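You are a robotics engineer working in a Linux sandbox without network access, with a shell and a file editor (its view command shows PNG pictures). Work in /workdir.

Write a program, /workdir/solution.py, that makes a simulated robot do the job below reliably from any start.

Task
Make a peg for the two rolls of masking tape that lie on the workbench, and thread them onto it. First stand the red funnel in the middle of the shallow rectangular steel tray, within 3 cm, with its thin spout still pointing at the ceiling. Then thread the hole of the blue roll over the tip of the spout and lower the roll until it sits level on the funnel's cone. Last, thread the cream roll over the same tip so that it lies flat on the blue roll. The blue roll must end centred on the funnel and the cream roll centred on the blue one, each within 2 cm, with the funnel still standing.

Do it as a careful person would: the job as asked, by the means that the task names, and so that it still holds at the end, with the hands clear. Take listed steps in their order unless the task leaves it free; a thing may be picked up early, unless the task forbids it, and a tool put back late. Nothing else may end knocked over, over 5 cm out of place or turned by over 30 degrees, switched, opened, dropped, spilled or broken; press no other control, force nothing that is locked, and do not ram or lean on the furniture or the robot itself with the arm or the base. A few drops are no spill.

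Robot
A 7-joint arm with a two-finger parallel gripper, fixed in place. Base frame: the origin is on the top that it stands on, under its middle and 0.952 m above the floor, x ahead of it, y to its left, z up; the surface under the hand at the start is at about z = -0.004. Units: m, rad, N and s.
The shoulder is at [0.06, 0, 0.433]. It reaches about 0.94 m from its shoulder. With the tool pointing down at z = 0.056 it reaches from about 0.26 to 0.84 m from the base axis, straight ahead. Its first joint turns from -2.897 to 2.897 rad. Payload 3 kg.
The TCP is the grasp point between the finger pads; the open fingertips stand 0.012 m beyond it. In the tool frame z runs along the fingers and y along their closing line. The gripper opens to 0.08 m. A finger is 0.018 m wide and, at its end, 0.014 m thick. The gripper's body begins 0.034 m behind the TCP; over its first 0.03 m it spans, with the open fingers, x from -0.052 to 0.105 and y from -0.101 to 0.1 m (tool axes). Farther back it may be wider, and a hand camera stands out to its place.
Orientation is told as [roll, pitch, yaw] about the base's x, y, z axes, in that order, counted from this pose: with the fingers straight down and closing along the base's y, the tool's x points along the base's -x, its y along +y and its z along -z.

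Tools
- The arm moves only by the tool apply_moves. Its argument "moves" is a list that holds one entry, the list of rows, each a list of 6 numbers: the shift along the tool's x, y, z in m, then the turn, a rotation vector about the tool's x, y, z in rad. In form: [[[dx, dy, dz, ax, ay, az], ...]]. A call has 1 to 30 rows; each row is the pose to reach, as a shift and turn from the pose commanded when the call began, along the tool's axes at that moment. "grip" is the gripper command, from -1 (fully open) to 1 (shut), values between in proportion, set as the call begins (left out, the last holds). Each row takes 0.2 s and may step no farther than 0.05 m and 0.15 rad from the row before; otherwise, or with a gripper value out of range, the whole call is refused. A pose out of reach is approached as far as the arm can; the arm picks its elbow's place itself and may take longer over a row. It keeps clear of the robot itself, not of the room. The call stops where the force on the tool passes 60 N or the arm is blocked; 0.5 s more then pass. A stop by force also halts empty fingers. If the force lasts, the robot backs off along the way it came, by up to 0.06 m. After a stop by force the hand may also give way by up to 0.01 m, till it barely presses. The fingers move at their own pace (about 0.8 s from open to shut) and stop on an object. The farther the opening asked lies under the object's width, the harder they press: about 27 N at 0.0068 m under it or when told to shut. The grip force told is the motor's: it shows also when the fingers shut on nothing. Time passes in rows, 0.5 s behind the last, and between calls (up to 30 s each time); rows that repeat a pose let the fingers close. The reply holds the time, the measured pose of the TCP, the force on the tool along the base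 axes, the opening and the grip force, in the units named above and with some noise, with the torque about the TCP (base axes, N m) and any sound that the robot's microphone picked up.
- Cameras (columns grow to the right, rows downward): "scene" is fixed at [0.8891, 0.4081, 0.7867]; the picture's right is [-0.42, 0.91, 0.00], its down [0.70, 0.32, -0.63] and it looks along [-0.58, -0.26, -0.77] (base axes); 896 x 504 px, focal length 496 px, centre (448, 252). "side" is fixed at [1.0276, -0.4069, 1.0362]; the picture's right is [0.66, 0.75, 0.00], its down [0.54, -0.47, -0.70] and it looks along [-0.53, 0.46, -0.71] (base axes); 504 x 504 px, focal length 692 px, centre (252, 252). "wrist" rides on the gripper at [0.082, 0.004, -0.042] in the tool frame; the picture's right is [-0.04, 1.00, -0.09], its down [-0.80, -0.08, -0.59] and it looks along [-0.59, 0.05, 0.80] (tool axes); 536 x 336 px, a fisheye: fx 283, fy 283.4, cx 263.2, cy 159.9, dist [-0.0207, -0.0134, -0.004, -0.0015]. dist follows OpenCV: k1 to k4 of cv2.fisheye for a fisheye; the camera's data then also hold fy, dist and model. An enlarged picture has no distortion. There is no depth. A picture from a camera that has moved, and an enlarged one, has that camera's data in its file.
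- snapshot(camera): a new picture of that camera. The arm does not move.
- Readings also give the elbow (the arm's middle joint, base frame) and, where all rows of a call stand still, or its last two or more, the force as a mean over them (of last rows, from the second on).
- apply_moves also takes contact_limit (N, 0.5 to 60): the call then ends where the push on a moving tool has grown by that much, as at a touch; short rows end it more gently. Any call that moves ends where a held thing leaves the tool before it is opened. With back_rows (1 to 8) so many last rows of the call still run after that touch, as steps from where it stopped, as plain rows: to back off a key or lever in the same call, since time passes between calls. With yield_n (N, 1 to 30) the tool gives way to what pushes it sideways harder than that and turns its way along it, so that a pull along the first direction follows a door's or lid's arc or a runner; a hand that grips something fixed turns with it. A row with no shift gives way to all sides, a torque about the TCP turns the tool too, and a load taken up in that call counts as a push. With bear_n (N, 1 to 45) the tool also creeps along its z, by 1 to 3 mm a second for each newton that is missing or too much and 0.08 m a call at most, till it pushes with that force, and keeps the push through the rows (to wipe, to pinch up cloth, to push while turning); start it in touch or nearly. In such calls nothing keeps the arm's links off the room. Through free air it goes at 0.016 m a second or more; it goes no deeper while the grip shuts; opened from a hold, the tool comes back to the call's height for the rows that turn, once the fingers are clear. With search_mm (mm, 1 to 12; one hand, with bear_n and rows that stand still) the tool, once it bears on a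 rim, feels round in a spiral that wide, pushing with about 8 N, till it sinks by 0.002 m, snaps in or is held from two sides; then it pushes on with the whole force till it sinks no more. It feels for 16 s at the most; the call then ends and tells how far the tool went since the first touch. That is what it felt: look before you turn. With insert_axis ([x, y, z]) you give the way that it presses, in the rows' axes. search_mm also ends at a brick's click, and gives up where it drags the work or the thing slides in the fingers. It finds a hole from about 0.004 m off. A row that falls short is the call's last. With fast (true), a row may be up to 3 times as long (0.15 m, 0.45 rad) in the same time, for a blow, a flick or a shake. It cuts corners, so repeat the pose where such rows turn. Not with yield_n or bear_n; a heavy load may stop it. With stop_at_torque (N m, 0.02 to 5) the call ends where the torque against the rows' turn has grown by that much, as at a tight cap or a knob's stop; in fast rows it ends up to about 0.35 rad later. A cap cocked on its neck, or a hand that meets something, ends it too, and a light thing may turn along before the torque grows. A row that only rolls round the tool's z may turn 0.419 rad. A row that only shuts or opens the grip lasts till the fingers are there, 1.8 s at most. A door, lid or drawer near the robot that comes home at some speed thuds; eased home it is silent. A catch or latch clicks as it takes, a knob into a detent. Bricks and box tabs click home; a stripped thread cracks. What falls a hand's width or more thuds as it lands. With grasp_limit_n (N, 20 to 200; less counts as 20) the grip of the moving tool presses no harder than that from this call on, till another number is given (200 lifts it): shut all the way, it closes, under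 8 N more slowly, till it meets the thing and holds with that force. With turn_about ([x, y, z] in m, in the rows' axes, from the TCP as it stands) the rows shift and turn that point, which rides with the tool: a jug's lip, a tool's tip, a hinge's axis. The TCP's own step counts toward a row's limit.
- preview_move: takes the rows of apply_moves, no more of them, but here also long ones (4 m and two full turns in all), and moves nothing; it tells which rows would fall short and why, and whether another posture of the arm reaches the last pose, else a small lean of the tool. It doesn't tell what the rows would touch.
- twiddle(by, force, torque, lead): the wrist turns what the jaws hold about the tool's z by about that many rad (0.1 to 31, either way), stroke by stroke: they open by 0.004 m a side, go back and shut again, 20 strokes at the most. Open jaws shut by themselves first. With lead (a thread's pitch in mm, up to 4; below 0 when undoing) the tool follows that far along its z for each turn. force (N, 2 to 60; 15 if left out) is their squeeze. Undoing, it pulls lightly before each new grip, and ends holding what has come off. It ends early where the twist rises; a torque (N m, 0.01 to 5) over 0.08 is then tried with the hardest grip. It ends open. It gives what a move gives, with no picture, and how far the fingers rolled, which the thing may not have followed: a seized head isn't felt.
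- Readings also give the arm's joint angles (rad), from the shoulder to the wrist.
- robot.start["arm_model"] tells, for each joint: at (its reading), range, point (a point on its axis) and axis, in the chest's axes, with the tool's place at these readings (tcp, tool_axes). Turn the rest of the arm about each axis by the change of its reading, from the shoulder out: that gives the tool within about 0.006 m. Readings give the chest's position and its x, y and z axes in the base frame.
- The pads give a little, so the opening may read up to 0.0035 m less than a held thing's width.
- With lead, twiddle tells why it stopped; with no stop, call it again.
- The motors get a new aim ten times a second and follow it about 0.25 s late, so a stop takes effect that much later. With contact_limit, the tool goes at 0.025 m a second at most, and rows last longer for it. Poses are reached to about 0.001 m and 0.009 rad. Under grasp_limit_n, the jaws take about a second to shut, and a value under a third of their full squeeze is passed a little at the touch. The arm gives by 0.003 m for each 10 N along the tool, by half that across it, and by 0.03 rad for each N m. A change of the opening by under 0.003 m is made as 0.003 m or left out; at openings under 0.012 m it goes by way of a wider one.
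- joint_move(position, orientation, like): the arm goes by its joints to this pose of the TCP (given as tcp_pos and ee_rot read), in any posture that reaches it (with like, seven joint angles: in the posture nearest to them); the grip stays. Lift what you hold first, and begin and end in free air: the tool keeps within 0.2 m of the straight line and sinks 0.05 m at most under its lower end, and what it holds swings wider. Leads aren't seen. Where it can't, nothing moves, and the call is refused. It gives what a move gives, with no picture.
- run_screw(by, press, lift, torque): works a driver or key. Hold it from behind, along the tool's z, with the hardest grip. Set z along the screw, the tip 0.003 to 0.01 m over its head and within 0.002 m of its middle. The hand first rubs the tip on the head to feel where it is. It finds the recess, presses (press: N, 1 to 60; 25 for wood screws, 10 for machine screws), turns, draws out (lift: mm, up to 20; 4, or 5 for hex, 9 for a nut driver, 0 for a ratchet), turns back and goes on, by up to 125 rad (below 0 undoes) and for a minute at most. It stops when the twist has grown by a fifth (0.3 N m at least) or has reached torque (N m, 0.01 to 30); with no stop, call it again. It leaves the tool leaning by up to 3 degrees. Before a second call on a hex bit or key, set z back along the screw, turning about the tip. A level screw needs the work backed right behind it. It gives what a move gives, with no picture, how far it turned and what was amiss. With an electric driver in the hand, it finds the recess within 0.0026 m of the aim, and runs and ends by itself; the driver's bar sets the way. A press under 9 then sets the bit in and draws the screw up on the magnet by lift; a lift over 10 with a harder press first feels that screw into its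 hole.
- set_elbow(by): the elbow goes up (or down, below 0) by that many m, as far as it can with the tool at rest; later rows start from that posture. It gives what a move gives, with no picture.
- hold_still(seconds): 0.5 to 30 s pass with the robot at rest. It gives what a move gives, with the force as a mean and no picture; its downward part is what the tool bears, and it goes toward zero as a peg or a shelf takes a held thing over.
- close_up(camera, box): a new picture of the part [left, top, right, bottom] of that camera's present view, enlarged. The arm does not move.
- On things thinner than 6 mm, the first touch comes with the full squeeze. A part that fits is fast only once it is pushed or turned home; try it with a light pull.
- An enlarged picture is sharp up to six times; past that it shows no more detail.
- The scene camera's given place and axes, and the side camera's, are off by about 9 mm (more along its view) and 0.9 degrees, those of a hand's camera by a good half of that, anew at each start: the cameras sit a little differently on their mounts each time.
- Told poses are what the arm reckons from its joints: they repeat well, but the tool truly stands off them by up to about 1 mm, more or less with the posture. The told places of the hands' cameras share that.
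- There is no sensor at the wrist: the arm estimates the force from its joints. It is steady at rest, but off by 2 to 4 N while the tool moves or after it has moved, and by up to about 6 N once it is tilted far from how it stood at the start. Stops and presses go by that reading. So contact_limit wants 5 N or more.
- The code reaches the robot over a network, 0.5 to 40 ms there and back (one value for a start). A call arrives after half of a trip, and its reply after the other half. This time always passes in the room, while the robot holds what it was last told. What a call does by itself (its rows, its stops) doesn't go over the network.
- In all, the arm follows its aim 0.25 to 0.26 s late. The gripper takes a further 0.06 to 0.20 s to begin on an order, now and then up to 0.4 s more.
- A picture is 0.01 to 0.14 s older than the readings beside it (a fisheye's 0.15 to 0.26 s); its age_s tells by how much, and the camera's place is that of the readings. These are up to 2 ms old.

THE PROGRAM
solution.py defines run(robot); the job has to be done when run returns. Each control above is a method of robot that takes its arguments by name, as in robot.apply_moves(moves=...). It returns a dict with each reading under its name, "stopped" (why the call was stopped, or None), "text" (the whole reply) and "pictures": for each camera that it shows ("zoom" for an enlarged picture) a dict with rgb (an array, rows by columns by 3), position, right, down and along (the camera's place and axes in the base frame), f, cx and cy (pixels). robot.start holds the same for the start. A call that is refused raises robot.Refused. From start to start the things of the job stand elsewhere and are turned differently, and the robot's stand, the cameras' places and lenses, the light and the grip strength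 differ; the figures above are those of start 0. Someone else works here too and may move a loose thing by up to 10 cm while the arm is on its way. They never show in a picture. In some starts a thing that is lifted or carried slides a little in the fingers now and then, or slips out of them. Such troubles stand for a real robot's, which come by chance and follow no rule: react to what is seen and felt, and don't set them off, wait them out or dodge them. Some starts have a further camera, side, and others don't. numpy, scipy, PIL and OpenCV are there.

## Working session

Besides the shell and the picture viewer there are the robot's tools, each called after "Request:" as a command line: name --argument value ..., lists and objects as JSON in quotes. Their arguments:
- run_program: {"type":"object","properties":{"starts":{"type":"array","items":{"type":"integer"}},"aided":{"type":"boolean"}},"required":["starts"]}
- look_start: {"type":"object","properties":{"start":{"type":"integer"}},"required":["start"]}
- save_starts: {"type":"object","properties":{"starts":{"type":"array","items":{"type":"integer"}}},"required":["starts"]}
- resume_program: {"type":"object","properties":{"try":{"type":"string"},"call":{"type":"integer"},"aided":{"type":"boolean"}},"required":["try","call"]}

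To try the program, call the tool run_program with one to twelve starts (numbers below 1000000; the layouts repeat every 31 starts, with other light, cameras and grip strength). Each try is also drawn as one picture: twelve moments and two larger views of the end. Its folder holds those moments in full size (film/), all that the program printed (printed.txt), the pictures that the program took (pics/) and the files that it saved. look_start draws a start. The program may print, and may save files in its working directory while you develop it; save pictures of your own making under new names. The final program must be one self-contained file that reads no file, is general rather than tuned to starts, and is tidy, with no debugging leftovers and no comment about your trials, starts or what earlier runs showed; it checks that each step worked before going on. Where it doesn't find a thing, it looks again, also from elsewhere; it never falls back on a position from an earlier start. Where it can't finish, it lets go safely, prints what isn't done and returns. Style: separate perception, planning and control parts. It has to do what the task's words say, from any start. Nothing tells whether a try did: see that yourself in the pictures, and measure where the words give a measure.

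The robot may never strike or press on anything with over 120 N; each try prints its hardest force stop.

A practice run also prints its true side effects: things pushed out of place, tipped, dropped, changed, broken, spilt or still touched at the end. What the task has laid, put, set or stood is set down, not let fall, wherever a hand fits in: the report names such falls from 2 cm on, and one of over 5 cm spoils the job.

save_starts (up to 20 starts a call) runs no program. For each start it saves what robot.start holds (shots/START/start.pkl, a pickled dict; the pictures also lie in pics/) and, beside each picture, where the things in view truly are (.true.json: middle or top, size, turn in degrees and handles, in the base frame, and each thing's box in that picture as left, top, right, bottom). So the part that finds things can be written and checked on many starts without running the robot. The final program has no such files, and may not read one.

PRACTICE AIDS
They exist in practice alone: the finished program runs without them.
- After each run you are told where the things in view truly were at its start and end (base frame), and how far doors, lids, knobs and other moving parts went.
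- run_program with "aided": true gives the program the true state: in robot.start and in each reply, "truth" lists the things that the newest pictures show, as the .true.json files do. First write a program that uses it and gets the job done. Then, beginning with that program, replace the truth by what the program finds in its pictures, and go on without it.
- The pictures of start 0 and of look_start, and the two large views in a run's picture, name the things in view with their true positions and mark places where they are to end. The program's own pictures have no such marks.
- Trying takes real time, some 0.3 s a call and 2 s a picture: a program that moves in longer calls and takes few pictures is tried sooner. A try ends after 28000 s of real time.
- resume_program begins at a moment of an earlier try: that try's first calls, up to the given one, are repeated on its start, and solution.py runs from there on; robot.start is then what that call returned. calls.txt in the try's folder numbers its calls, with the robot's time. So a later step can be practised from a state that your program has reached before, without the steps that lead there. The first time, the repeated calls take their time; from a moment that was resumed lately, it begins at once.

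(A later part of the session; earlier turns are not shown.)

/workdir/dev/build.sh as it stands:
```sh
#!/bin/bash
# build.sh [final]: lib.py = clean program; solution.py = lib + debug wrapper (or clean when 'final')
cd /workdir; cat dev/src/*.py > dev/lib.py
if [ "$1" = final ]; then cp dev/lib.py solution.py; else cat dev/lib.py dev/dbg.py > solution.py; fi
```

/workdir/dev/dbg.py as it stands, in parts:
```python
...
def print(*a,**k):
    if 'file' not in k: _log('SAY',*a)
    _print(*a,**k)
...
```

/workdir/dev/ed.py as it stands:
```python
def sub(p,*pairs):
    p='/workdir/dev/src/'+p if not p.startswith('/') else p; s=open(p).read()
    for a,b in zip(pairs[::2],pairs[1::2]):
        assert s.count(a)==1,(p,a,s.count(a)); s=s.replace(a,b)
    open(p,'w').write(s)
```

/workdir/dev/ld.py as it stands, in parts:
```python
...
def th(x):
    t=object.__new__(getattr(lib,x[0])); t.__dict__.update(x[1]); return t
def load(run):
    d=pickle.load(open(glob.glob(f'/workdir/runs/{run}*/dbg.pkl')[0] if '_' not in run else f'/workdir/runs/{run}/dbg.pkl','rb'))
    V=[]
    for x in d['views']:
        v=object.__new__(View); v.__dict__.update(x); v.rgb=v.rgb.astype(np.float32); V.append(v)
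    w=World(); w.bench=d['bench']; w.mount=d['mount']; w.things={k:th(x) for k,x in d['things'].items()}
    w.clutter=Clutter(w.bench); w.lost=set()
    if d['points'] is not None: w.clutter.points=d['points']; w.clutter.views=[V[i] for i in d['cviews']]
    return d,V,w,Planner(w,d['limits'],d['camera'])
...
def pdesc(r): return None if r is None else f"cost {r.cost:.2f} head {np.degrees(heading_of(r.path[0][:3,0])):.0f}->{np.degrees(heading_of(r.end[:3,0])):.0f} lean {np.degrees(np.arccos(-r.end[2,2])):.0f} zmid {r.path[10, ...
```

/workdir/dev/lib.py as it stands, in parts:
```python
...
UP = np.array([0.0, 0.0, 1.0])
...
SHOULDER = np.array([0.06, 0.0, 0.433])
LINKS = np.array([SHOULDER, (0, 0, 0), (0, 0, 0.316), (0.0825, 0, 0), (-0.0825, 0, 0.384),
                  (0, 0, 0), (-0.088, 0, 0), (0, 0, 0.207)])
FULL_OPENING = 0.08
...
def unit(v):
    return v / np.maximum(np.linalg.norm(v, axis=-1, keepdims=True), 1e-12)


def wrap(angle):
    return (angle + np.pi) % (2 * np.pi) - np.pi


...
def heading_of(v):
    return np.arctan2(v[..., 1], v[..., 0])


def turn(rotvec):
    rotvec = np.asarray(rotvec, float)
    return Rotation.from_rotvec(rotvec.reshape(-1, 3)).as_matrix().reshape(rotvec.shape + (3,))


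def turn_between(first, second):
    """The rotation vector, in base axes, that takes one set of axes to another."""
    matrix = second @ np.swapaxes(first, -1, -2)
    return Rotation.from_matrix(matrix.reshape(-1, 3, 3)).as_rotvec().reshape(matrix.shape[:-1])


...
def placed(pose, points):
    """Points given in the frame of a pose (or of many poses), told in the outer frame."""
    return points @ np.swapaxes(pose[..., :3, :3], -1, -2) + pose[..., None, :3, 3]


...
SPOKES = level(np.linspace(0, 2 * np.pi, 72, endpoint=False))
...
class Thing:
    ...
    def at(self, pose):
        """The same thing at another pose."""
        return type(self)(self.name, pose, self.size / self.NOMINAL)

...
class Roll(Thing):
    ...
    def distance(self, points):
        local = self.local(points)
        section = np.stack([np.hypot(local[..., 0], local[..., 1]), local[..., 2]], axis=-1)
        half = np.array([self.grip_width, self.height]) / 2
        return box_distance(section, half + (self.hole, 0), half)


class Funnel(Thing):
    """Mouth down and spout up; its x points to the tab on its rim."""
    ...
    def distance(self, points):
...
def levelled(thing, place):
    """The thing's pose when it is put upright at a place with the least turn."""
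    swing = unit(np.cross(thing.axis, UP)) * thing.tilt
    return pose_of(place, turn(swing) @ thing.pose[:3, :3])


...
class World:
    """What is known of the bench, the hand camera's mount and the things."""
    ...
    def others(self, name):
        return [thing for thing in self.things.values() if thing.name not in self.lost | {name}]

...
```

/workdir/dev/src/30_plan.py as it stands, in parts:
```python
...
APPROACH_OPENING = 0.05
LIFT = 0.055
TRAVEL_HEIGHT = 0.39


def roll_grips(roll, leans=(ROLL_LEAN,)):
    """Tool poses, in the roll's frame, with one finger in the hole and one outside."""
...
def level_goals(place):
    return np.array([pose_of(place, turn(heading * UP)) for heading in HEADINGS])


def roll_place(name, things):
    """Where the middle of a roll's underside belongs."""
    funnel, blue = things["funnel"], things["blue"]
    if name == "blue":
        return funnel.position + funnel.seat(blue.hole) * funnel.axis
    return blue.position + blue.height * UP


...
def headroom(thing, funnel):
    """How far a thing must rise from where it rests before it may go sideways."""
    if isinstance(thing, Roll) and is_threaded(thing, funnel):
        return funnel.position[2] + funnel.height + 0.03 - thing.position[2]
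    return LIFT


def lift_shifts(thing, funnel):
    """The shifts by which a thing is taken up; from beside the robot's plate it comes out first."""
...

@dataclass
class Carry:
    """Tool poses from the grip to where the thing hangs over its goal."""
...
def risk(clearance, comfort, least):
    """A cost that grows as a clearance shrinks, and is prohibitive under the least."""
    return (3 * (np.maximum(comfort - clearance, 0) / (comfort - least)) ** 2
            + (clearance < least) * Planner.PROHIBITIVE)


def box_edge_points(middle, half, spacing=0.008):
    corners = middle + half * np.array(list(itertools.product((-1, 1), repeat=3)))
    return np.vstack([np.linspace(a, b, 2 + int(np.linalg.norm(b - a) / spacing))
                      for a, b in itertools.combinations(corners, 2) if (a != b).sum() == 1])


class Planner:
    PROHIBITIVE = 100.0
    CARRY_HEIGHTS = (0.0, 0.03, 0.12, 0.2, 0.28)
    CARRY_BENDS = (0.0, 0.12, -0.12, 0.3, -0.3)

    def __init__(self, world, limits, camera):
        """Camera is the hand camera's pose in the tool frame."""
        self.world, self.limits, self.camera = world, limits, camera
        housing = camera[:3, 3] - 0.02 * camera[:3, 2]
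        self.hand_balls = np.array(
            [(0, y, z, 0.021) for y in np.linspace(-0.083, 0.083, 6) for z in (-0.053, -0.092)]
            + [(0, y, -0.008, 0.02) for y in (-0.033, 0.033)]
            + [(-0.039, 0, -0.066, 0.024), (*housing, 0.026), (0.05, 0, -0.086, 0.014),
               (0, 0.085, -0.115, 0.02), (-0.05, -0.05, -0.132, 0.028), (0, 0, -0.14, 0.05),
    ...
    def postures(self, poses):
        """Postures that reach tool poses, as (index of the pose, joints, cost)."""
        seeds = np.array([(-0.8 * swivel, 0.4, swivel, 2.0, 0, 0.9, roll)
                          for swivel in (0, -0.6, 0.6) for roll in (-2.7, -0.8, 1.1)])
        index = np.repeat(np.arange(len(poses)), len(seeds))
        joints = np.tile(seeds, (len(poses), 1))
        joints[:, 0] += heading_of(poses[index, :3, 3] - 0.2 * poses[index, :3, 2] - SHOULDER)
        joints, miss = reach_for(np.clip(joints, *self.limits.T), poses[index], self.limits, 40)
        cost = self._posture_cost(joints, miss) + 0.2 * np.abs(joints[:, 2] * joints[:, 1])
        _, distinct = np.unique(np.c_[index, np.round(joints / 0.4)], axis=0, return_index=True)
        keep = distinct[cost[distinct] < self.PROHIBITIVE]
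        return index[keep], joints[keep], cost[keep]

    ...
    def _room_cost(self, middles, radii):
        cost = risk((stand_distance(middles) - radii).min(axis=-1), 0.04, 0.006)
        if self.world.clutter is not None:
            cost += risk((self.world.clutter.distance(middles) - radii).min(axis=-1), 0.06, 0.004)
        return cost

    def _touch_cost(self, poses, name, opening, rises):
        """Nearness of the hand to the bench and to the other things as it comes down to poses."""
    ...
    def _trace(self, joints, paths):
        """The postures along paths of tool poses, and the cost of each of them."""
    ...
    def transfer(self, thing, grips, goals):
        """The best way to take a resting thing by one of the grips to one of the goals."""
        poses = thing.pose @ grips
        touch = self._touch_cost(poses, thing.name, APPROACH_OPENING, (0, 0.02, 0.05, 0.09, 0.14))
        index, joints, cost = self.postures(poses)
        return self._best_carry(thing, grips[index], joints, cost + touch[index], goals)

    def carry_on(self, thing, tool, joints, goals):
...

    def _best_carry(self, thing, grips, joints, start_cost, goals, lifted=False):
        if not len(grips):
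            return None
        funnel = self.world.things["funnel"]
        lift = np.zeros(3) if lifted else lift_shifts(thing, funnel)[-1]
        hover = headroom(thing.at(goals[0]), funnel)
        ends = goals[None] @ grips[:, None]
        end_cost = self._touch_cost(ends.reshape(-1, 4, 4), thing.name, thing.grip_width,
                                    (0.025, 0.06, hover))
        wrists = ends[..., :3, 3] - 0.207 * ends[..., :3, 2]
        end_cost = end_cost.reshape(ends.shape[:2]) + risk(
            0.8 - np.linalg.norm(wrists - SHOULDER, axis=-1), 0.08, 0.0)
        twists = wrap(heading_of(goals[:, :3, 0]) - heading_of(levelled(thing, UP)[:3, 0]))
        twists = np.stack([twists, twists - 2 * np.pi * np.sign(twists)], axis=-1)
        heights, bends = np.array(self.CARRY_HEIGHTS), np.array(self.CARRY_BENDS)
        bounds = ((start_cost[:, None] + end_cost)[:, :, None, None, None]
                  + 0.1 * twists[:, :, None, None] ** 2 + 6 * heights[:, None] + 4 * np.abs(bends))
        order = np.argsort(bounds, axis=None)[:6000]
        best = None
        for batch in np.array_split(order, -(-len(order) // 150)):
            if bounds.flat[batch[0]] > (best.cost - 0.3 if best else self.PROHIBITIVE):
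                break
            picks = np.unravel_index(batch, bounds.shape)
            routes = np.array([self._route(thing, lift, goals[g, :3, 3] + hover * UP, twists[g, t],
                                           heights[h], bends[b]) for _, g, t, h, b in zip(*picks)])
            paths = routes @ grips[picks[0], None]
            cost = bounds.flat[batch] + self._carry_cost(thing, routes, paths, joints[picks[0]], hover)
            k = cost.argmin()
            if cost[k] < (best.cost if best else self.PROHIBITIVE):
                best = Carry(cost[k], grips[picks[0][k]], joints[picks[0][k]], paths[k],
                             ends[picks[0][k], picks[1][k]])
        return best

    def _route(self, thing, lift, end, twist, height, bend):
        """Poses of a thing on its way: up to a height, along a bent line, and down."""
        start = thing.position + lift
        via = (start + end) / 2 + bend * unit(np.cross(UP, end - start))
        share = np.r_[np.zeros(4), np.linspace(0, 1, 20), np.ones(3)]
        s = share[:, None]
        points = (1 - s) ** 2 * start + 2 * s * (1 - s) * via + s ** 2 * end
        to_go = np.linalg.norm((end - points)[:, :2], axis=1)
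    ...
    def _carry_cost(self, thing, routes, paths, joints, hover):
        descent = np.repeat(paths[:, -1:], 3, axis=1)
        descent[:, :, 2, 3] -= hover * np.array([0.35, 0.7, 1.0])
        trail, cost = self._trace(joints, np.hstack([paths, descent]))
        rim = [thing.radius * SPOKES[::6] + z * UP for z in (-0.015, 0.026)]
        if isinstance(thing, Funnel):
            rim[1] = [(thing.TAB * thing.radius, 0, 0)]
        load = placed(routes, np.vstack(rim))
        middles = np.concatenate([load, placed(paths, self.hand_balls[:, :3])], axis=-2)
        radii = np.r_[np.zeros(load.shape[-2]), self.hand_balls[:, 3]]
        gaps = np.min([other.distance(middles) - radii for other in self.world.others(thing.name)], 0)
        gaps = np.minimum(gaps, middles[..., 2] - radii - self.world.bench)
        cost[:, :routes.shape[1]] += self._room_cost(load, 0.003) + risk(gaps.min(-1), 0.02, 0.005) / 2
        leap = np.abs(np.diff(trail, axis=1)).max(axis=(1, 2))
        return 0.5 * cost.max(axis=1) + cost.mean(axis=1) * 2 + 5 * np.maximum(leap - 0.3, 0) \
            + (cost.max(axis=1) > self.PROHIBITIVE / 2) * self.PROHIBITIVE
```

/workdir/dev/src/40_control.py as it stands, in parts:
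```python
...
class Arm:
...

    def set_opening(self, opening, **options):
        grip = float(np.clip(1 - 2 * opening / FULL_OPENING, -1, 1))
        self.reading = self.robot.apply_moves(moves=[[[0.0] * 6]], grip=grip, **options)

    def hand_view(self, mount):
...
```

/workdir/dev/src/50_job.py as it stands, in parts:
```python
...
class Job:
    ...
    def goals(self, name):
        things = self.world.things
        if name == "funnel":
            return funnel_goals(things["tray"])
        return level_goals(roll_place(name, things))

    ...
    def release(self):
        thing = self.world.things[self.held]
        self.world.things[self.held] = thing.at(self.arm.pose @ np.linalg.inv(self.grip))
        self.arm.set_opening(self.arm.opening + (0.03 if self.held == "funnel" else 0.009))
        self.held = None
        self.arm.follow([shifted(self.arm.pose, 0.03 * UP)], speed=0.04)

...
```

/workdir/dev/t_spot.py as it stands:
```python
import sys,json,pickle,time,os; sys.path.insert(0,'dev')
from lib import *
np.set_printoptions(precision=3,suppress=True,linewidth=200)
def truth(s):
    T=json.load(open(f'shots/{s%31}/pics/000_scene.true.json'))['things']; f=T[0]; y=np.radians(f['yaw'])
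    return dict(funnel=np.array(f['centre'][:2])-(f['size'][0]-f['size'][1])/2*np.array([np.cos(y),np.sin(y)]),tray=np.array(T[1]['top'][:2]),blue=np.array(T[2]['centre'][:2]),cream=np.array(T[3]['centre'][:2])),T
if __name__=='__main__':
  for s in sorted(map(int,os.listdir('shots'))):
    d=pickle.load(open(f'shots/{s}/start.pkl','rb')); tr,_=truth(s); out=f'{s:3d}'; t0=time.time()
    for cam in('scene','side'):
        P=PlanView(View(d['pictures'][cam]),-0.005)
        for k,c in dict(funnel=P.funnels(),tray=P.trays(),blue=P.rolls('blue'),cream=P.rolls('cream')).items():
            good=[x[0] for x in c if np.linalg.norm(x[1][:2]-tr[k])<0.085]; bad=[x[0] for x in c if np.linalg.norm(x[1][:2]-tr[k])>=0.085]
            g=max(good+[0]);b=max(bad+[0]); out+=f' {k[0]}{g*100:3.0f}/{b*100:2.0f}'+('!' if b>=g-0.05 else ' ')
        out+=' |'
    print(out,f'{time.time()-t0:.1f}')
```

View /tmp/map.png

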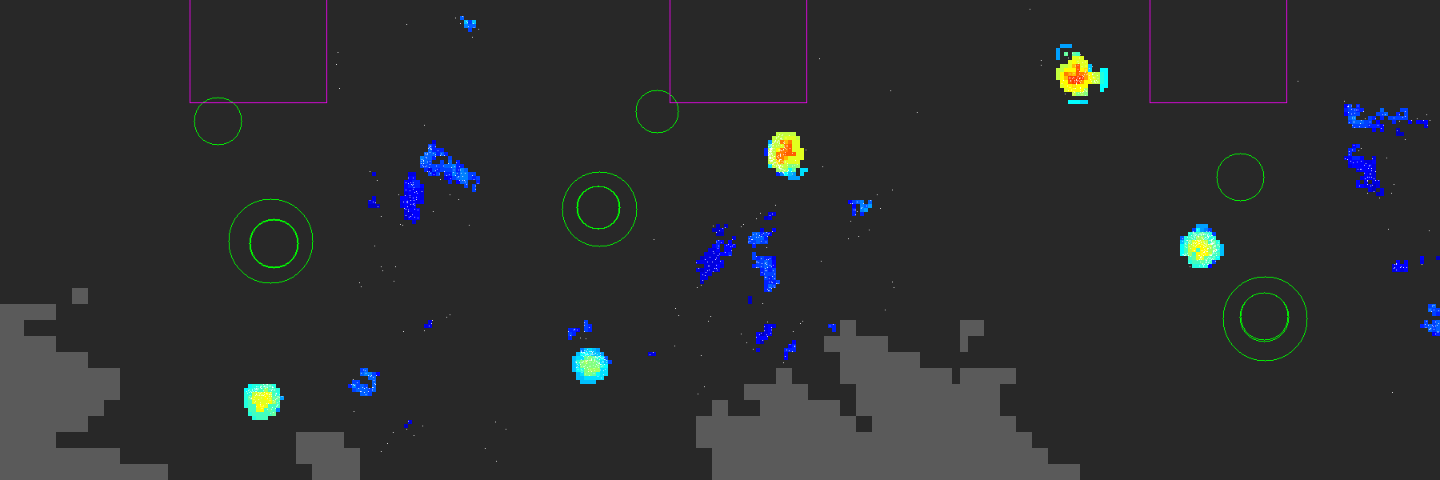

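```bash
cd /workdir && python - <<'EOF'
import sys; sys.path.insert(0,'dev')
from ed import sub
s=open('dev/src/30_plan.py').read()
a=s.index('    def _best_carry')
s=s[:a]+'''    def _best_carry(self, thing, grips, joints, start_cost, goals, lifted=False):
        """Try grips, goals and tracks in the order of their costs apart, till none can win."""
        funnel = self.world.things["funnel"]
        start = thing.position + (0 if lifted else lift_shifts(thing, funnel)[-1])
        hover = headroom(thing.at(goals[0]), funnel)
        tracks, track_cost = self._tracks(thing, start, goals[0, :3, 3] + hover * UP)
        ends = goals[None] @ grips[:, None]
        wrists = ends[..., :3, 3] - LINKS[-1, 2] * ends[..., :3, 2]
        end_cost = risk(0.8 - np.linalg.norm(wrists - SHOULDER, axis=-1), 0.08, 0.0)
        end_cost += self._touch_cost(ends.reshape(-1, 4, 4), thing.name, thing.grip_width,
                                     (0.025, 0.06, hover)).reshape(end_cost.shape)
        twists = wrap(heading_of(goals[:, :3, 0]) - heading_of(levelled(thing, start)[:3, 0]))
        twists = np.stack([twists, twists - 2 * np.pi * np.sign(twists)], axis=-1)
        bounds = ((start_cost[:, None] + end_cost)[:, :, None, None]
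                  + 0.1 * twists[:, :, None] ** 2 + track_cost)
        order = np.argsort(bounds, axis=None)
        ranks = np.arange(6000)
        ranks = ranks + ranks ** 3 // 3_000_000         # ever sparser among the poorer ones
        best = None
        for batch in np.array_split(order[ranks[ranks < len(order)]], 40):
            if bounds.flat[batch[0]] > (best.cost - 0.3 if best else self.PROHIBITIVE):
                break
            grip, goal, twist, track = np.unravel_index(batch, bounds.shape)
            paths = self._routes(thing, tracks[track], twists[goal, twist]) @ grips[grip, None]
            cost = bounds.flat[batch] + self._arm_cost(thing, paths, joints[grip], hover)
            k = cost.argmin()
            if cost[k] < (best.cost if best else self.PROHIBITIVE):
                best = Carry(cost[k], grips[grip[k]], joints[grip[k]], paths[k],
                             ends[grip[k], goal[k]])
        return best

    def _tracks(self, thing, start, end):
        """Ways for a thing (up to a height, along a bent line, and down) and their costs."""
        heights, bends = np.array(list(itertools.product(self.HEIGHTS, self.BENDS))).T
        vias = (start + end) / 2 + bends[:, None] * unit(np.cross(UP, end - start))
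        s = self.SHARES[:, None]
        tracks = (1 - s) ** 2 * start + 2 * s * (1 - s) * vias[:, None] + s ** 2 * end
        cruise = self.world.bench + LIFT + heights[:, None]
        for place in (start, end):
            beyond = np.linalg.norm((tracks - place)[..., :2], axis=-1) - 0.1
            cruise = np.maximum(cruise, place[2] - 2 * np.maximum(beyond, 0))
        steps = np.arange(len(s))
        risen, sunk = np.minimum(steps / 4, 1), np.maximum(1 - steps[::-1] / 3, 0)
        tracks[..., 2] = (start[2] + risen * (cruise - start[2])) * (1 - sunk) + sunk * end[2]
        outline = np.vstack([thing.radius * SPOKES[::4] + z * UP for z in (-SAG, 0.026)])
        points = tracks[:, :, None] + outline
        tab = (Funnel.TAB - 1) * thing.radius * isinstance(thing, Funnel)
        cost = self._room_cost(points, tab) + self._passing_cost(thing, points, 0.0)
        return tracks, way_cost(cost) + 10 * heights + 2.5 * np.abs(bends)

    def _routes(self, thing, tracks, twists):
        """Poses of a thing that is set upright and twisted as it goes along tracks."""
        s = self.SHARES[:, None]
        swing = turn_between(thing.pose[:3, :3], levelled(thing, thing.position)[:3, :3])
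        routes = np.tile(np.eye(4), tracks.shape[:2] + (1, 1))
        routes[..., :3, 3] = tracks
        routes[..., :3, :3] = (turn(twists[:, None, None] * s * UP)
                               @ turn(np.minimum(2 * s, 1) * swing) @ thing.pose[:3, :3])
        return routes

    def _passing_cost(self, thing, middles, radii):
        """Nearness of moving balls to the bench and to the things other than the carried one."""
        gaps = np.min([other.distance(middles) for other in self.world.others(thing.name)]
                      + [middles[..., 2] - self.world.bench], axis=0)
        return risk((gaps - radii).min(axis=-1), 0.02, 0.003) / 2

    def _arm_cost(self, thing, paths, joints, hover):
        descent = np.repeat(paths[:, -1:], 3, axis=1)
        descent[:, :, 2, 3] -= hover * np.array([0.35, 0.7, 1.0])
        trail, cost = self._trace(joints, np.hstack([paths, descent]))
        cost[:, :paths.shape[1]] += self._passing_cost(
            thing, placed(paths, self.hand_balls[:, :3]), self.hand_balls[:, 3])
        leap = np.abs(np.diff(trail, axis=1)).max(axis=(1, 2))
        return way_cost(cost) + 5 * np.maximum(leap - 0.3, 0)


'''
s=s.replace("Planner.PROHIBITIVE","PROHIBITIVE").replace("self.PROHIBITIVE","PROHIBITIVE")
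open('dev/src/30_plan.py','w').write(s)
sub('30_plan.py',
"""    PROHIBITIVE = 100.0
    CARRY_HEIGHTS = (0.0, 0.03, 0.12, 0.2, 0.28)
    CARRY_BENDS = (0.0, 0.12, -0.12, 0.3, -0.3)
""","""    HEIGHTS = (0.0, 0.03, 0.12, 0.2, 0.28)                  # of a track, over the least
    BENDS = (0.0, 0.1, -0.1, 0.2, -0.2, 0.32, -0.32, 0.45, -0.45)
    SHARES = np.r_[np.zeros(4), np.linspace(0, 1, 20), np.ones(3)]      # of the way, at each step
""",
"""def box_edge_points(""",'''def way_cost(costs):
    """The cost of ways from the costs of their steps."""
    worst = costs.max(axis=-1)
    return 0.5 * worst + 2 * costs.mean(axis=-1) + (worst > PROHIBITIVE / 2) * PROHIBITIVE


def box_edge_points(''',
"""@dataclass
class Carry:""","""PROHIBITIVE = 100.0


@dataclass
class Carry:""",
"LIFT = 0.055\n","LIFT = 0.055\nSAG = 0.015         # room under a carried thing, should it slide down in the fingers\n",
"""        return self._best_carry(thing, grips[index], joints, cost + touch[index], goals)
""","""        cost += touch[index]
        keep = np.argsort(cost)[:min((cost < PROHIBITIVE).sum(), 100)]
        if not len(keep):
            return None
        return self._best_carry(thing, grips[index[keep]], joints[keep], cost[keep], goals)
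""")
sub('40_control.py',
"""    def set_opening(self, opening, **options):
        grip = float(np.clip(1 - 2 * opening / FULL_OPENING, -1, 1))
        self.reading = self.robot.apply_moves(moves=[[[0.0] * 6]], grip=grip, **options)
""",'''    def set_opening(self, opening, aside=0.0):
        """Open or shut the fingers, while the tool may give way along their closing line."""
        grip = float(np.clip(1 - 2 * opening / FULL_OPENING, -1, 1))
        rows = [[0.0, float(aside), 0.0, 0.0, 0.0, 0.0]] * (4 if aside else 1)
        self.reading = self.robot.apply_moves(moves=[rows], grip=grip)
''')
sub('50_job.py',
"""        self.arm.set_opening(self.arm.opening + (0.03 if self.held == "funnel" else 0.009))
""","""        if isinstance(thing, Funnel):
            self.arm.set_opening(APPROACH_OPENING)
        else:       # the finger in the hole keeps its place
            outward = np.sign(self.grip[:3, 3] @ self.grip[:3, 1])
            self.arm.set_opening(thing.grip_width + 0.008, 0.004 * outward)
""")
sub('/workdir/dev/t_plan.py',"w=World();","w=World(); w.lost=set();")
EOF
dev/build.sh; python - <<'EOF'
import sys; sys.path.insert(0,'/workdir/dev')
from ld import *
for s,n,i in((0,'blue',2),(0,'cream',4),(2,'cream',4),(3,'blue',2),(3,'cream',4)):
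    d,V,w,P=load(f'011_start{s}'); w.things={k:th(x) for k,x in d['plans'][i].items()}; t=w.things[n]; t0=time.time()
    r=P.transfer(t,roll_grips(t),level_goals(roll_place(n,w.things))); print(s,n,f'{time.time()-t0:.1f}',pdesc(r))
EOF
python dev/t_plan.py | grep -E 'None|cost [2-9]|[2-9]\.[0-9]s'
```

```text
0 blue 0.7 cost 1.30 head 180->150 lean 50 zmid 0.08 q [ 0.3  0.7  0.   2.6  0.3  0.7 -0.1]
0 cream 0.6 cost 0.69 head -150->-150 lean 50 zmid 0.08 q [-0.3  0.7  0.1  2.6 -1.   0.8  0.2]
2 cream 0.6 cost 1.25 head 165->135 lean 50 zmid 0.07 q [-0.8  0.7 -0.   2.5 -0.6  0.8  0.1]
3 blue 0.6 cost 2.49 head -165->-90 lean 50 zmid 0.07 q [-0.2  0.7 -0.1  2.6 -0.6  0.7  0.1]
3 cream 0.7 cost 0.46 head -105->-90 lean 50 zmid 0.07 q [ 0.7  0.8 -0.   2.5 -0.6  0.8  0. ]Traceback (most recent call last):
  File "/workdir/dev/t_plan.py", line 18, in <module>
    print(s,'looks',[int(P.lookout(t.position,*l) is not None) for t in w.things.values() for l in Job.LOOKOUTS])
                                                                                                   ^^^^^^^^^^^^
AttributeError: type object 'Job' has no attribute 'LOOKOUTS'
```

Request:
run_program --starts '[0,2,5,6,7,9,10,11]' --aided true

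```text
start 0: the program ran to its end; ended at 183 s after 142 calls; force stops 0; side effects: none; picture: runs/012_start0/film.png
truly, at the start (base frame, m): funnel middle [0.686, 0.172, 0.063], turned -80.0 degrees; drip tray top [0.498, 0.072, 0.0], turned -59.0 degrees; masking tape middle [0.229, 0.119, 0.009], turned -140.0 degrees; masking tape middle [0.197, -0.059, 0.009], turned -84.0 degrees; yellow oil can middle [0.307, 0.492, 0.028], turned 110.0 degrees; yellow spout middle [0.301, 0.415, 0.002], turned -28.0 degrees; jointing paste tube middle [0.42, 0.422, 0.01], turned -11.0 degrees; oil can trigger middle [0.337, 0.555, 0.051], turned to -0.0 degrees (shut 0.0, open 12.0); metal bottle cap middle [0.2, 0.45, 0.004], turned 7.0 degrees; black pump head middle [0.323, 0.521, 0.023], turned 111.0 degrees; red screwdriver middle [0.392, 0.477, 0.003], turned 171.0 degrees; oily rag middle [0.392, 0.502, -0.002], its own corners [[0.273, 0.341, -0.004], [0.597, 0.364, -0.004], [0.424, 0.72, -0.004], [0.169, 0.558, -0.003]], 100% lying open; pump outlet middle [0.351, 0.586, 0.031], turned to -0.0 degrees (shut 0.0, open 4.0); cotton bud middle [0.251, 0.564, 0.0], turned -47.0 degrees; thinnest hex key middle [0.467, 0.572, -0.001], turned 87.0 degrees
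truly, at the end (base frame, m): funnel middle [0.505, 0.07, 0.067], turned -79.0 degrees; drip tray top [0.498, 0.073, 0.0], turned -59.0 degrees; masking tape middle [0.503, 0.08, 0.048], turned -169.0 degrees; masking tape middle [0.505, 0.078, 0.075], turned -86.0 degrees; jointing paste tube middle [0.42, 0.422, 0.01], turned -11.0 degrees; steel drip tray middle [0.498, 0.073, 0.005], turned -59.0 degrees
truly, parts that move: oil can trigger turns from 0 (shut) to 12 (open) degrees: -0 at the start, -0 to -0 on the way, -0 at the end; pump outlet turns from 0 (shut) to 4 (open) degrees: -0 at the start, -0 to -0 on the way, -0 at the end
funnel: the tray is not where it was
undone [] set()

start 2: the program ran to its end; ended at 241 s after 187 calls; force stops 0; side effects: none; picture: runs/012_start2/film.png
truly, at the start (base frame, m): funnel middle [0.651, -0.469, 0.051], turned -162.0 degrees; drip tray top [0.417, -0.306, -0.006], turned -78.0 degrees; masking tape middle [0.258, -0.066, 0.003], turned 54.0 degrees; masking tape middle [0.174, -0.163, 0.003], turned -19.0 degrees; steel drip tray middle [0.417, -0.306, -0.001], turned -78.0 degrees; jointing paste tube middle [0.546, -0.024, 0.003], turned -58.0 degrees; lid middle [0.278, 0.159, 0.216], turned -6.0 degrees
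truly, at the end (base frame, m): funnel middle [0.417, -0.314, 0.055], turned -88.0 degrees; drip tray top [0.417, -0.306, -0.006], turned -78.0 degrees; masking tape middle [0.417, -0.304, 0.038], turned 61.0 degrees; masking tape middle [0.416, -0.307, 0.062], turned -36.0 degrees; green bottle cap middle [0.806, -0.331, 0.14], turned 177.0 degrees; jointing paste tube middle [0.546, -0.024, 0.003], turned -58.0 degrees; machine oil bottle middle [0.806, -0.331, 0.068], turned 177.0 degrees; steel drip tray middle [0.417, -0.306, -0.001], turned -78.0 degrees; measuring beaker middle [0.724, -0.356, 0.015], turned -2.0 degrees; cross-head screwdriver middle [0.771, -0.144, 0.001], turned 88.0 degrees; crumpled tissue middle [0.707, -0.042, -0.002], its own corners [[0.669, -0.045, -0.008], [0.699, -0.065, -0.008], [0.754, -0.053, -0.008], [0.689, -0.017, -0.008]], 91% lying open; red screwdriver middle [0.565, 0.028, -0.003], turned 140.0 degrees
truly, parts that move: vice jaw slides from 0 (shut) to 77 (open) mm: 0 at the start, 0 to 0 on the way, 0 at the end; oil can trigger turns from 0 (shut) to 12 (open) degrees: -0 at the start, -0 to -0 on the way, -0 at the end
cream: stopped in row 5: the held thing left the tool; the commanded pose is now the measured one
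cream: stopped in row 5: the held thing left the tool; the commanded pose is now the measured one
undone [] set()

start 5: the program ran to its end; ended at 208 s after 160 calls; force stops 0; side effects: none; picture: runs/012_start5/film.png
truly, at the start (base frame, m): funnel middle [0.824, -0.019, 0.062], turned 98.0 degrees; drip tray top [0.584, -0.063, 0.001], turned -73.0 degrees; masking tape middle [0.251, 0.092, 0.01], turned 131.0 degrees; masking tape middle [0.241, -0.104, 0.01], turned 164.0 degrees; steel drip tray middle [0.584, -0.063, 0.006], turned -73.0 degrees
truly, at the end (base frame, m): funnel middle [0.585, -0.062, 0.067], turned 98.0 degrees; drip tray top [0.584, -0.063, 0.001], turned -73.0 degrees; masking tape middle [0.587, -0.072, 0.049], turned 132.0 degrees; masking tape middle [0.587, -0.072, 0.075], turned 162.0 degrees; steel drip tray middle [0.584, -0.063, 0.006], turned -73.0 degrees
truly, parts that move: oil can trigger turns from 0 (shut) to 12 (open) degrees: -0 at the start, -0 to -0 on the way, -0 at the end; pump rod slides from 0 (shut) to 3 (open) mm: -0 at the start, -0 to -0 on the way, -0 at the end
funnel: it is no longer where it was
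undone [] set()

start 6: the program ran to its end; ended at 129 s after 112 calls; force stops 0; side effects: none; picture: runs/012_start6/film.png
truly, at the start (base frame, m): funnel middle [0.563, 0.664, 0.058], turned 157.0 degrees; drip tray top [0.466, 0.452, -0.005], turned 29.0 degrees; masking tape middle [0.175, 0.33, 0.005], turned -7.0 degrees; masking tape middle [0.258, 0.131, 0.005], turned -127.0 degrees; yellow oil can middle [-0.066, 0.582, 0.024], turned 155.0 degrees; yellow spout middle [-0.018, 0.522, -0.003], turned 15.0 degrees; metal bottle cap middle [-0.115, 0.478, -0.001], turned 50.0 degrees; oil can trigger middle [-0.088, 0.649, 0.047], turned to -0.0 degrees (shut 0.0, open 12.0); black pump head middle [-0.075, 0.614, 0.019], turned 155.0 degrees; jointing paste tube middle [0.063, 0.609, 0.005], turned 32.0 degrees; cotton bud middle [-0.156, 0.596, -0.005], turned -18.0 degrees; pump outlet middle [-0.099, 0.68, 0.027], turned to -0.0 degrees (shut 0.0, open 4.0); oily rag middle [-0.011, 0.648, -0.006], its own corners [[0.012, 0.45, -0.008], [0.231, 0.689, -0.008], [-0.138, 0.827, -0.008], [-0.212, 0.536, -0.008]], 100% lying open; red screwdriver middle [0.005, 0.629, -0.002], turned -139.0 degrees; black can grip middle [-0.256, 0.362, -0.002], turned 74.0 degrees
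truly, at the end (base frame, m): funnel middle [0.562, 0.757, 0.058], turned 157.0 degrees; drip tray top [0.466, 0.452, -0.005], turned 29.0 degrees; masking tape middle [0.175, 0.33, 0.005], turned -7.0 degrees; masking tape middle [0.258, 0.131, 0.005], turned -127.0 degrees; lid middle [0.41, 0.773, 0.234], turned -59.0 degrees; steel drip tray middle [0.466, 0.452, 0.001], turned 29.0 degrees
truly, parts that move: oil can trigger turns from 0 (shut) to 12 (open) degrees: -0 at the start, -0 to -0 on the way, -0 at the end; pump outlet turns from 0 (shut) to 4 (open) degrees: -0 at the start, -0 to -0 on the way, -0 at the end
funnel: it is no longer where it was
funnel: there is no clear way to take it
funnel: there is no clear way to take it
funnel: there is no clear way to take it
funnel: there is no clear way to take it
funnel: there is no clear way to take it
funnel: there is no clear way to take it
undone ['funnel', 'blue', 'cream'] set()

start 7: the program ran to its end; ended at 320 s after 230 calls; force stops 0; side effects: none; picture: runs/012_start7/film.png
truly, at the start (base frame, m): funnel middle [0.072, -0.836, 0.049], turned -159.0 degrees; drip tray top [0.041, -0.511, -0.006], turned 34.0 degrees; masking tape middle [0.101, -0.21, 0.002], turned -28.0 degrees; masking tape middle [-0.059, -0.206, 0.002], turned -119.0 degrees; steel drip tray middle [0.041, -0.511, -0.001], turned 34.0 degrees
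truly, at the end (base frame, m): funnel middle [0.035, -0.518, 0.053], turned -128.0 degrees; drip tray top [0.041, -0.511, -0.006], turned 34.0 degrees; masking tape middle [0.129, -0.236, 0.002], turned -10.0 degrees; masking tape middle [-0.059, -0.206, 0.002], turned -119.0 degrees; steel drip tray middle [0.041, -0.511, -0.001], turned 34.0 degrees
truly, parts that move: vice jaw slides from 0 (shut) to 75 (open) mm: 0 at the start, 0 to 0 on the way, 0 at the end; vice screw bar turns from 0 (shut) to 200 (open) degrees: 0 at the start, 0 to 0 on the way, 0 at the end; oil can trigger turns from 0 (shut) to 12 (open) degrees: -0 at the start, -0 to -0 on the way, -0 at the end; pump outlet turns from 0 (shut) to 4 (open) degrees: -0 at the start, -0 to -0 on the way, -0 at the end
blue: stopped in row 7: the held thing left the tool; the commanded pose is now the measured one
blue: there is no clear way to carry it
blue: there is no clear way to carry it
blue: there is no clear way to carry it
blue: there is no clear way to carry it
blue: there is no clear way to carry it
undone ['blue', 'cream'] set()

start 9: the program ran to its end; ended at 183 s after 144 calls; force stops 0; side effects: none; picture: runs/012_start9/film.png
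truly, at the start (base frame, m): funnel middle [0.57, -0.671, 0.064], turned -88.0 degrees; drip tray top [0.286, -0.555, 0.002], turned -173.0 degrees; masking tape middle [0.193, -0.324, 0.011], turned 169.0 degrees; masking tape middle [0.018, -0.435, 0.011], turned 138.0 degrees; lid middle [-0.16, -0.279, 0.153], turned 177.0 degrees; penetrating oil can middle [-0.16, -0.279, 0.08], turned 177.0 degrees; steel drip tray middle [0.286, -0.555, 0.007], turned -173.0 degrees
truly, at the end (base frame, m): funnel middle [0.283, -0.563, 0.068], turned -157.0 degrees; drip tray top [0.286, -0.555, 0.002], turned -173.0 degrees; masking tape middle [0.293, -0.558, 0.05], turned 169.0 degrees; masking tape middle [0.292, -0.557, 0.077], turned 125.0 degrees; steel drip tray middle [0.286, -0.555, 0.007], turned -173.0 degrees
undone [] set()

start 10: the program ran to its end; ended at 183 s after 143 calls; force stops 0; side effects: none; picture: runs/012_start10/film.png
truly, at the start (base frame, m): funnel middle [0.303, 0.138, 0.062], turned 121.0 degrees; drip tray top [0.367, 0.355, 0.0], turned 141.0 degrees; masking tape middle [0.699, 0.489, 0.009], turned -179.0 degrees; masking tape middle [0.561, 0.618, 0.009], turned -67.0 degrees; steel drip tray middle [0.367, 0.355, 0.005], turned 141.0 degrees
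truly, at the end (base frame, m): funnel middle [0.365, 0.364, 0.066], turned 118.0 degrees; drip tray top [0.367, 0.355, 0.0], turned 141.0 degrees; masking tape middle [0.371, 0.355, 0.049], turned 110.0 degrees; masking tape middle [0.374, 0.355, 0.075], turned -21.0 degrees; lid middle [0.788, 0.301, 0.241], turned -119.0 degrees; motor oil bottle middle [0.788, 0.301, 0.122], turned -119.0 degrees; steel drip tray middle [0.367, 0.355, 0.005], turned 141.0 degrees
truly, parts that move: bench scale tare button slides from 0 (shut) to 2 (open) mm: -0 at the start, -0 to -0 on the way, -0 at the end
undone [] set()

start 11: the program ran to its end; ended at 223 s after 172 calls; force stops 0; side effects: none; picture: runs/012_start11/film.png
truly, at the start (base frame, m): funnel middle [0.469, 0.602, 0.055], turned 12.0 degrees; drip tray top [0.343, 0.296, 0.0], turned -122.0 degrees; masking tape middle [0.129, 0.287, 0.008], turned -55.0 degrees; masking tape middle [0.212, 0.141, 0.008], turned -161.0 degrees; steel drip tray middle [0.343, 0.296, 0.005], turned -122.0 degrees; jointing paste tube middle [0.057, 0.529, 0.009], turned 30.0 degrees; yellow spout middle [-0.017, 0.455, 0.002], turned 13.0 degrees; cross-head screwdriver middle [0.184, 0.729, 0.008], turned 166.0 degrees
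truly, at the end (base frame, m): funnel middle [0.355, 0.306, 0.059], turned -1.0 degrees; drip tray top [0.345, 0.297, 0.0], turned -122.0 degrees; masking tape middle [0.345, 0.306, 0.042], turned -91.0 degrees; masking tape middle [0.345, 0.306, 0.066], turned -176.0 degrees; steel drip tray middle [0.345, 0.297, 0.005], turned -122.0 degrees
truly, parts that move: oil can trigger turns from 0 (shut) to 12 (open) degrees: -0 at the start, -0 to -0 on the way, -0 at the end; pump rod slides from 0 (shut) to 3 (open) mm: -0 at the start, -0 to -0 on the way, -0 at the end
undone [] set()
```

```bash
cd /workdir && sed -i 's/Job.LOOKOUTS/Job.STEEP+Job.SLANTING/' dev/t_plan.py; cat > dev/lg.sh <<'EOF'
#!/bin/bash
# lg.sh RUN [before] [after]: context round each SAY
grep -v "'grip': -" /workdir/runs/$1/log.txt | grep -B${2:-4} -A${3:-3} -m${4:-3} 'SAY [fbc]' | cut -c1-${5:-135}
EOF
chmod +x dev/lg.sh; echo == 0; dev/lg.sh 012_start0 4 2; echo == 2; dev/lg.sh 012_start2 4 2; echo == 6; dev/lg.sh 012_start6 2 2 1;  echo == 7; dev/lg.sh 012_start7 5 2 2; echo == 11; grep -E 'plan|find_any.*(funnel|blue)|contact' runs/012_start11/log.txt | cut -c1-125; for s in 0 2 5 9 10; do grep -E 'find_any.*blue' runs/012_start$s/log.txt | tail -2| cut -c1-100; done
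```

```text
== 0
[77] follow_held v26 q0.95 0.1s funnel [682.4 183.7  51.3] tilt 0.6 ERR [-1.1  1.9  1.6] tilt 0 dyaw 3 
[77] plan funnel 0.2s cost 0.00 head -62->-64 lean 44 zmax 0.15 zmid 0.15 q [ 0.4  0.8  0.   1.7 -1.1  1.  -0.8]
[80] follow_held v27 q0.97 0.1s funnel [498.   74.1  55.2] tilt 0.4 ERR [-0.8  2.   1.4] tilt 1 dyaw 3 
[80] follow_resting v27 q0.55 0.6s tray None 
[80] SAY funnel: the tray is not where it was
[87]   #75 apply_moves {'contact_limit': 5} [0.4989, 0.072, 0.0999] F [1.8, -1.2, 5.9] w 0.0183 27.1 stopped in row 24: the force on th
[101] find_anyhow v29 q0.84 0.2s funnel [499.7  71.3   1.2] tilt 0.0 ERR [ 0.9 -0.3  1.4] tilt 0 dyaw 3 
== 2
[146] follow_resting v38 q1.00 0.0s cream [ 175.3 -162.5   -7.6] tilt 0.0 ERR [1.3 0.5 1.4] tilt 0 
[149] follow_resting v39 q0.99 0.0s cream [ 175.9 -162.6   -8. ] tilt 0.0 ERR [1.9 0.4 1.1] tilt 0 
[152]   #124 apply_moves {'grip': 1.0} [0.1551, -0.2037, 0.0152] F [-0.5, 0.0, 2.8] w 0.017 54.5  [] 
[153]   #125 apply_moves {} [0.1714, -0.2232, 0.0487] F [-0.4, -0.4, 1.4] w 0.0 38.8 stopped in row 5: the held thing left the tool; th
[153] SAY cream: stopped in row 5: the held thing left the tool; the commanded pose is now the measured one
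[155]   #127 apply_moves {'grip': 0.36} [0.1691, -0.2264, 0.0488] F [1.1, -1.6, 2.2] w 0.0259 0.1  [] 
[169] find_anyhow v41 q0.96 0.3s cream [ 175.9 -165.6   -7.1] tilt 0.0 ERR [0.9 0.4 2. ] tilt 0 
--
[176] follow_resting v42 q1.00 0.0s cream [ 176.9 -165.1   -7.7] tilt 0.0 ERR [1.9 0.9 1.4] tilt 0 
[179] follow_resting v43 q0.98 0.0s cream [ 177.  -165.    -8.1] tilt 0.0 ERR [2. 1. 1.] tilt 0 
[182]   #146 apply_moves {'grip': 1.0} [0.1567, -0.2059, 0.0149] F [-0.9, -3.2, 2.7] w 0.0174 54.6  [] 
[184]   #147 apply_moves {} [0.1673, -0.2197, 0.0478] F [-0.6, -0.7, 3.9] w 0.0 42.5 stopped in row 5: the held thing left the tool; th
[184] SAY cream: stopped in row 5: the held thing left the tool; the commanded pose is now the measured one
[186]   #149 apply_moves {'grip': 0.36} [0.1656, -0.2231, 0.0479] F [1.9, -0.9, 2.7] w 0.0259 0.0  [] 
[200] find_anyhow v45 q0.94 0.2s cream [ 180.2 -175.4   -7.1] tilt 0.0 ERR [1.2 0.6 2. ] tilt 0 
== 6
[68] follow_resting v24 q0.96 0.1s funnel [572.9 659.3  -5. ] tilt 0.0 ERR [-0.2 -1.   3.3] tilt 0 dyaw 3 
[72] follow_resting v25 q0.99 0.1s funnel [572.5 751.7  -5.3] tilt 0.0 ERR [ 0.5 -1.6  3. ] tilt 0 dyaw 3 
[72] SAY funnel: it is no longer where it was
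[84] find_anyhow v27 q0.91 0.2s funnel [570.7 750.3  -5.4] tilt 0.0 ERR [-1.4 -3.1  2.9] tilt 0 dyaw 3 
[84] plan funnel 0.1s None
== 7
[101] plan blue 0.4s cost 2.65 head 90->120 lean 50 zmax 0.16 zmid 0.07 q [-1.3  0.8 -0.   2.5  0.3  0.8 -0. ]
[107] follow_resting v31 q1.00 0.1s blue [ 101.4 -211.    -7.6] tilt 0.0 ERR [ 0.4 -1.   2. ] tilt 0 
[110] follow_resting v32 q1.00 0.1s blue [ 101.5 -211.3   -7.9] tilt 0.0 ERR [ 0.5 -1.3  1.7] tilt 0 
[114]   #97 apply_moves {'grip': 1.0} [0.1454, -0.2146, 0.0142] F [0.1, -1.1, 2.2] w 0.0178 35.1  [] 
[115]   #98 apply_moves {} [0.1457, -0.2136, 0.0693] F [1.5, -0.1, 0.4] w 0.0 24.8 stopped in row 7: the held thing left the tool; the 
[115] SAY blue: stopped in row 7: the held thing left the tool; the commanded pose is now the measured one
[118]   #100 apply_moves {'grip': 0.38} [0.1488, -0.2132, 0.0689] F [2.5, -0.6, 0.2] w 0.0251 0.0  [] 
[132] find_anyhow v34 q0.97 0.2s cream [ -58.2 -205.6   -7.7] tilt 0.0 ERR [0.8 0.4 2. ] tilt 0 
--
[139] follow_resting v35 q1.00 0.1s blue [ 115.7 -227.4   -7.6] tilt 0.0 ERR [ 0.7 -0.4  2. ] tilt 0 
[142] follow_resting v36 q1.00 0.0s blue [ 115.6 -227.5   -8. ] tilt 0.0 ERR [ 0.6 -0.5  1.6] tilt 0 
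[145]   #119 apply_moves {'grip': 1.0} [0.1601, -0.2302, 0.0147] F [0.5, 0.0, -0.1] w 0.0161 34.7  [] 
[147] follow_held v37 q0.99 0.0s blue [ 117.4 -229.4   45.6] tilt 0.1 ERR [ 0.4 -1.3  0.2] tilt 0 
[147] plan blue 0.1s None
[147] SAY blue: there is no clear way to carry it
[154]   #123 apply_moves {'contact_limit': 5} [0.1591, -0.2307, 0.0147] F [0.3, -0.8, 1.1] w 0.016 35.0 stopped in row 26: the force on
[155]   #124 apply_moves {'grip': 0.38} [0.1628, -0.2305, 0.0145] F [1.2, -0.8, -0.8] w 0.0251 0.0  [] 
== 11
[52] plan funnel 0.6s cost 0.02 head 147->173 lean 45 zmax 0.14 zmid 0.14 q [0.8 1.2 0.  1.1 0.8 1.2 0.9]
[78] plan funnel 0.1s cost 0.02 head 148->170 lean 45 zmax 0.14 zmid 0.14 q [0.8 1.1 0.  1.2 0.8 1.2 0.9]
[87]   #77 apply_moves {'contact_limit': 5} [0.3457, 0.2972, 0.0954] F [0.5, 0.3, 1.9] w 0.0151 60.0 stopped in row 10: the f
[102] find_anyhow v30 q0.94 0.2s funnel [343.5 296.5   0.9] tilt 0.0 ERR [0.  0.3 0.6] tilt 0 dyaw 3 
[102] plan blue 0.3s cost 2.73 head -135->-135 lean 50 zmax 0.17 zmid 0.08 q [ 1.3  0.8 -0.   2.2  0.5  1.   0.1]
[117] plan blue 0.1s cost 3.32 head -135->-135 lean 50 zmax 0.17 zmid 0.08 q [1.3 0.6 0.  2.3 0.4 1.  0.1]
[128]   #105 apply_moves {'contact_limit': 5} [0.3184, 0.3239, 0.0731] F [0.5, 1.1, 2.0] w 0.0174 59.8 stopped in row 10: the
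[143] find_anyhow v37 q0.97 0.1s blue [349.2 290.8  29.5] tilt 1.3 ERR [-0.6  0.7 -0.8] tilt 1 
[143] find_anyhow v37 q0.88 0.1s funnel [349.4 290.6   0.8] tilt 0.0 ERR [-0.1  0.4  0.5] tilt 0 dyaw 1 
[143] plan cream 0.3s cost 2.35 head -165->165 lean 50 zmax 0.17 zmid 0.11 q [ 0.5  0.7 -0.   2.6  0.2  0.7 -0.1]
[157] plan cream 0.1s cost 2.32 head -165->150 lean 50 zmax 0.17 zmid 0.11 q [ 0.5  0.5 -0.   2.6  0.2  0.9 -0. ]
[167]   #133 apply_moves {'contact_limit': 5} [0.331, 0.2528, 0.0764] F [-0.5, -1.4, 2.1] w 0.0177 60.7 stopped in row 10: th
[182] find_anyhow v44 q0.84 0.1s blue [346.7 307.2  29.4] tilt 1.3 ERR [-0.   0.  -0.8] tilt 1 
[182] find_anyhow v44 q0.85 0.1s funnel [346.5 307.8   1. ] tilt 0.0 ERR [-2.   6.6  0.7] tilt 0 dyaw 39 
[182] plan cream 0.3s cost 2.44 head 135->165 lean 50 zmax 0.17 zmid 0.17 q [0.4 0.6 0.1 2.4 1.1 0.9 0.2]
[198] plan cream 0.1s cost 1.68 head 135->164 lean 51 zmax 0.17 zmid 0.17 q [0.3 0.3 0.1 2.6 1.  1.  0.3]
[207]   #161 apply_moves {'contact_limit': 5} [0.3387, 0.2643, 0.0768] F [-1.0, 0.1, 2.2] w 0.0159 59.9 stopped in row 10: th
[222] find_anyhow v51 q0.93 0.1s blue [344.6 306.6  30.2] tilt 1.3 ERR [-0.2  0.5 -0. ] tilt 0 
[222] find_anyhow v51 q0.84 0.1s funnel [345.1 306.4   1.1] tilt 0.0 ERR [-2.4  6.2  0.8] tilt 0 dyaw 39 
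[142] find_anyhow v36 q0.99 0.1s blue [505.1  80.2  35.3] tilt 3.9 ERR [ 1.  -0.1 -0.4] tilt 4 
[183] find_anyhow v43 q0.96 0.1s blue [502.9  81.2  35.7] tilt 3.9 ERR [0.7 0.9 1. ] tilt 0 
[139] find_anyhow v37 q0.99 0.1s blue [ 417.2 -304.5   27.1] tilt 3.7 ERR [1.2 0.7 0.1] tilt 3 
[240] find_anyhow v52 q0.92 0.1s blue [ 417.4 -302.7   27.5] tilt 3.7 ERR [0.3 0.5 1.5] tilt 0 
[166] find_anyhow v41 q0.98 0.1s blue [586.9 -70.3  36.5] tilt 3.9 ERR [ 0.1 -0.2  0.5] tilt 4 
[208] find_anyhow v48 q0.92 0.1s blue [586.6 -71.3  36.6] tilt 3.9 ERR [-0.2 -0.1  0.7] tilt 1 
[143] find_anyhow v37 q0.99 0.1s blue [ 291.9 -558.4   37.2] tilt 0.2 ERR [-1.1 -0.4  0.4] tilt 0 
[183] find_anyhow v44 q0.95 0.1s blue [ 291.8 -558.2   37.3] tilt 0.2 ERR [-1.1 -0.2  0.5] tilt 1 
[139] find_anyhow v37 q0.99 0.1s blue [374.2 353.7  36.4] tilt 4.0 ERR [ 1.1 -0.5  0.5] tilt 4 
[182] find_anyhow v44 q0.85 0.1s blue [370.9 354.7  36.5] tilt 4.0 ERR [ 0.8 -0.5  0.6] tilt 0 
```

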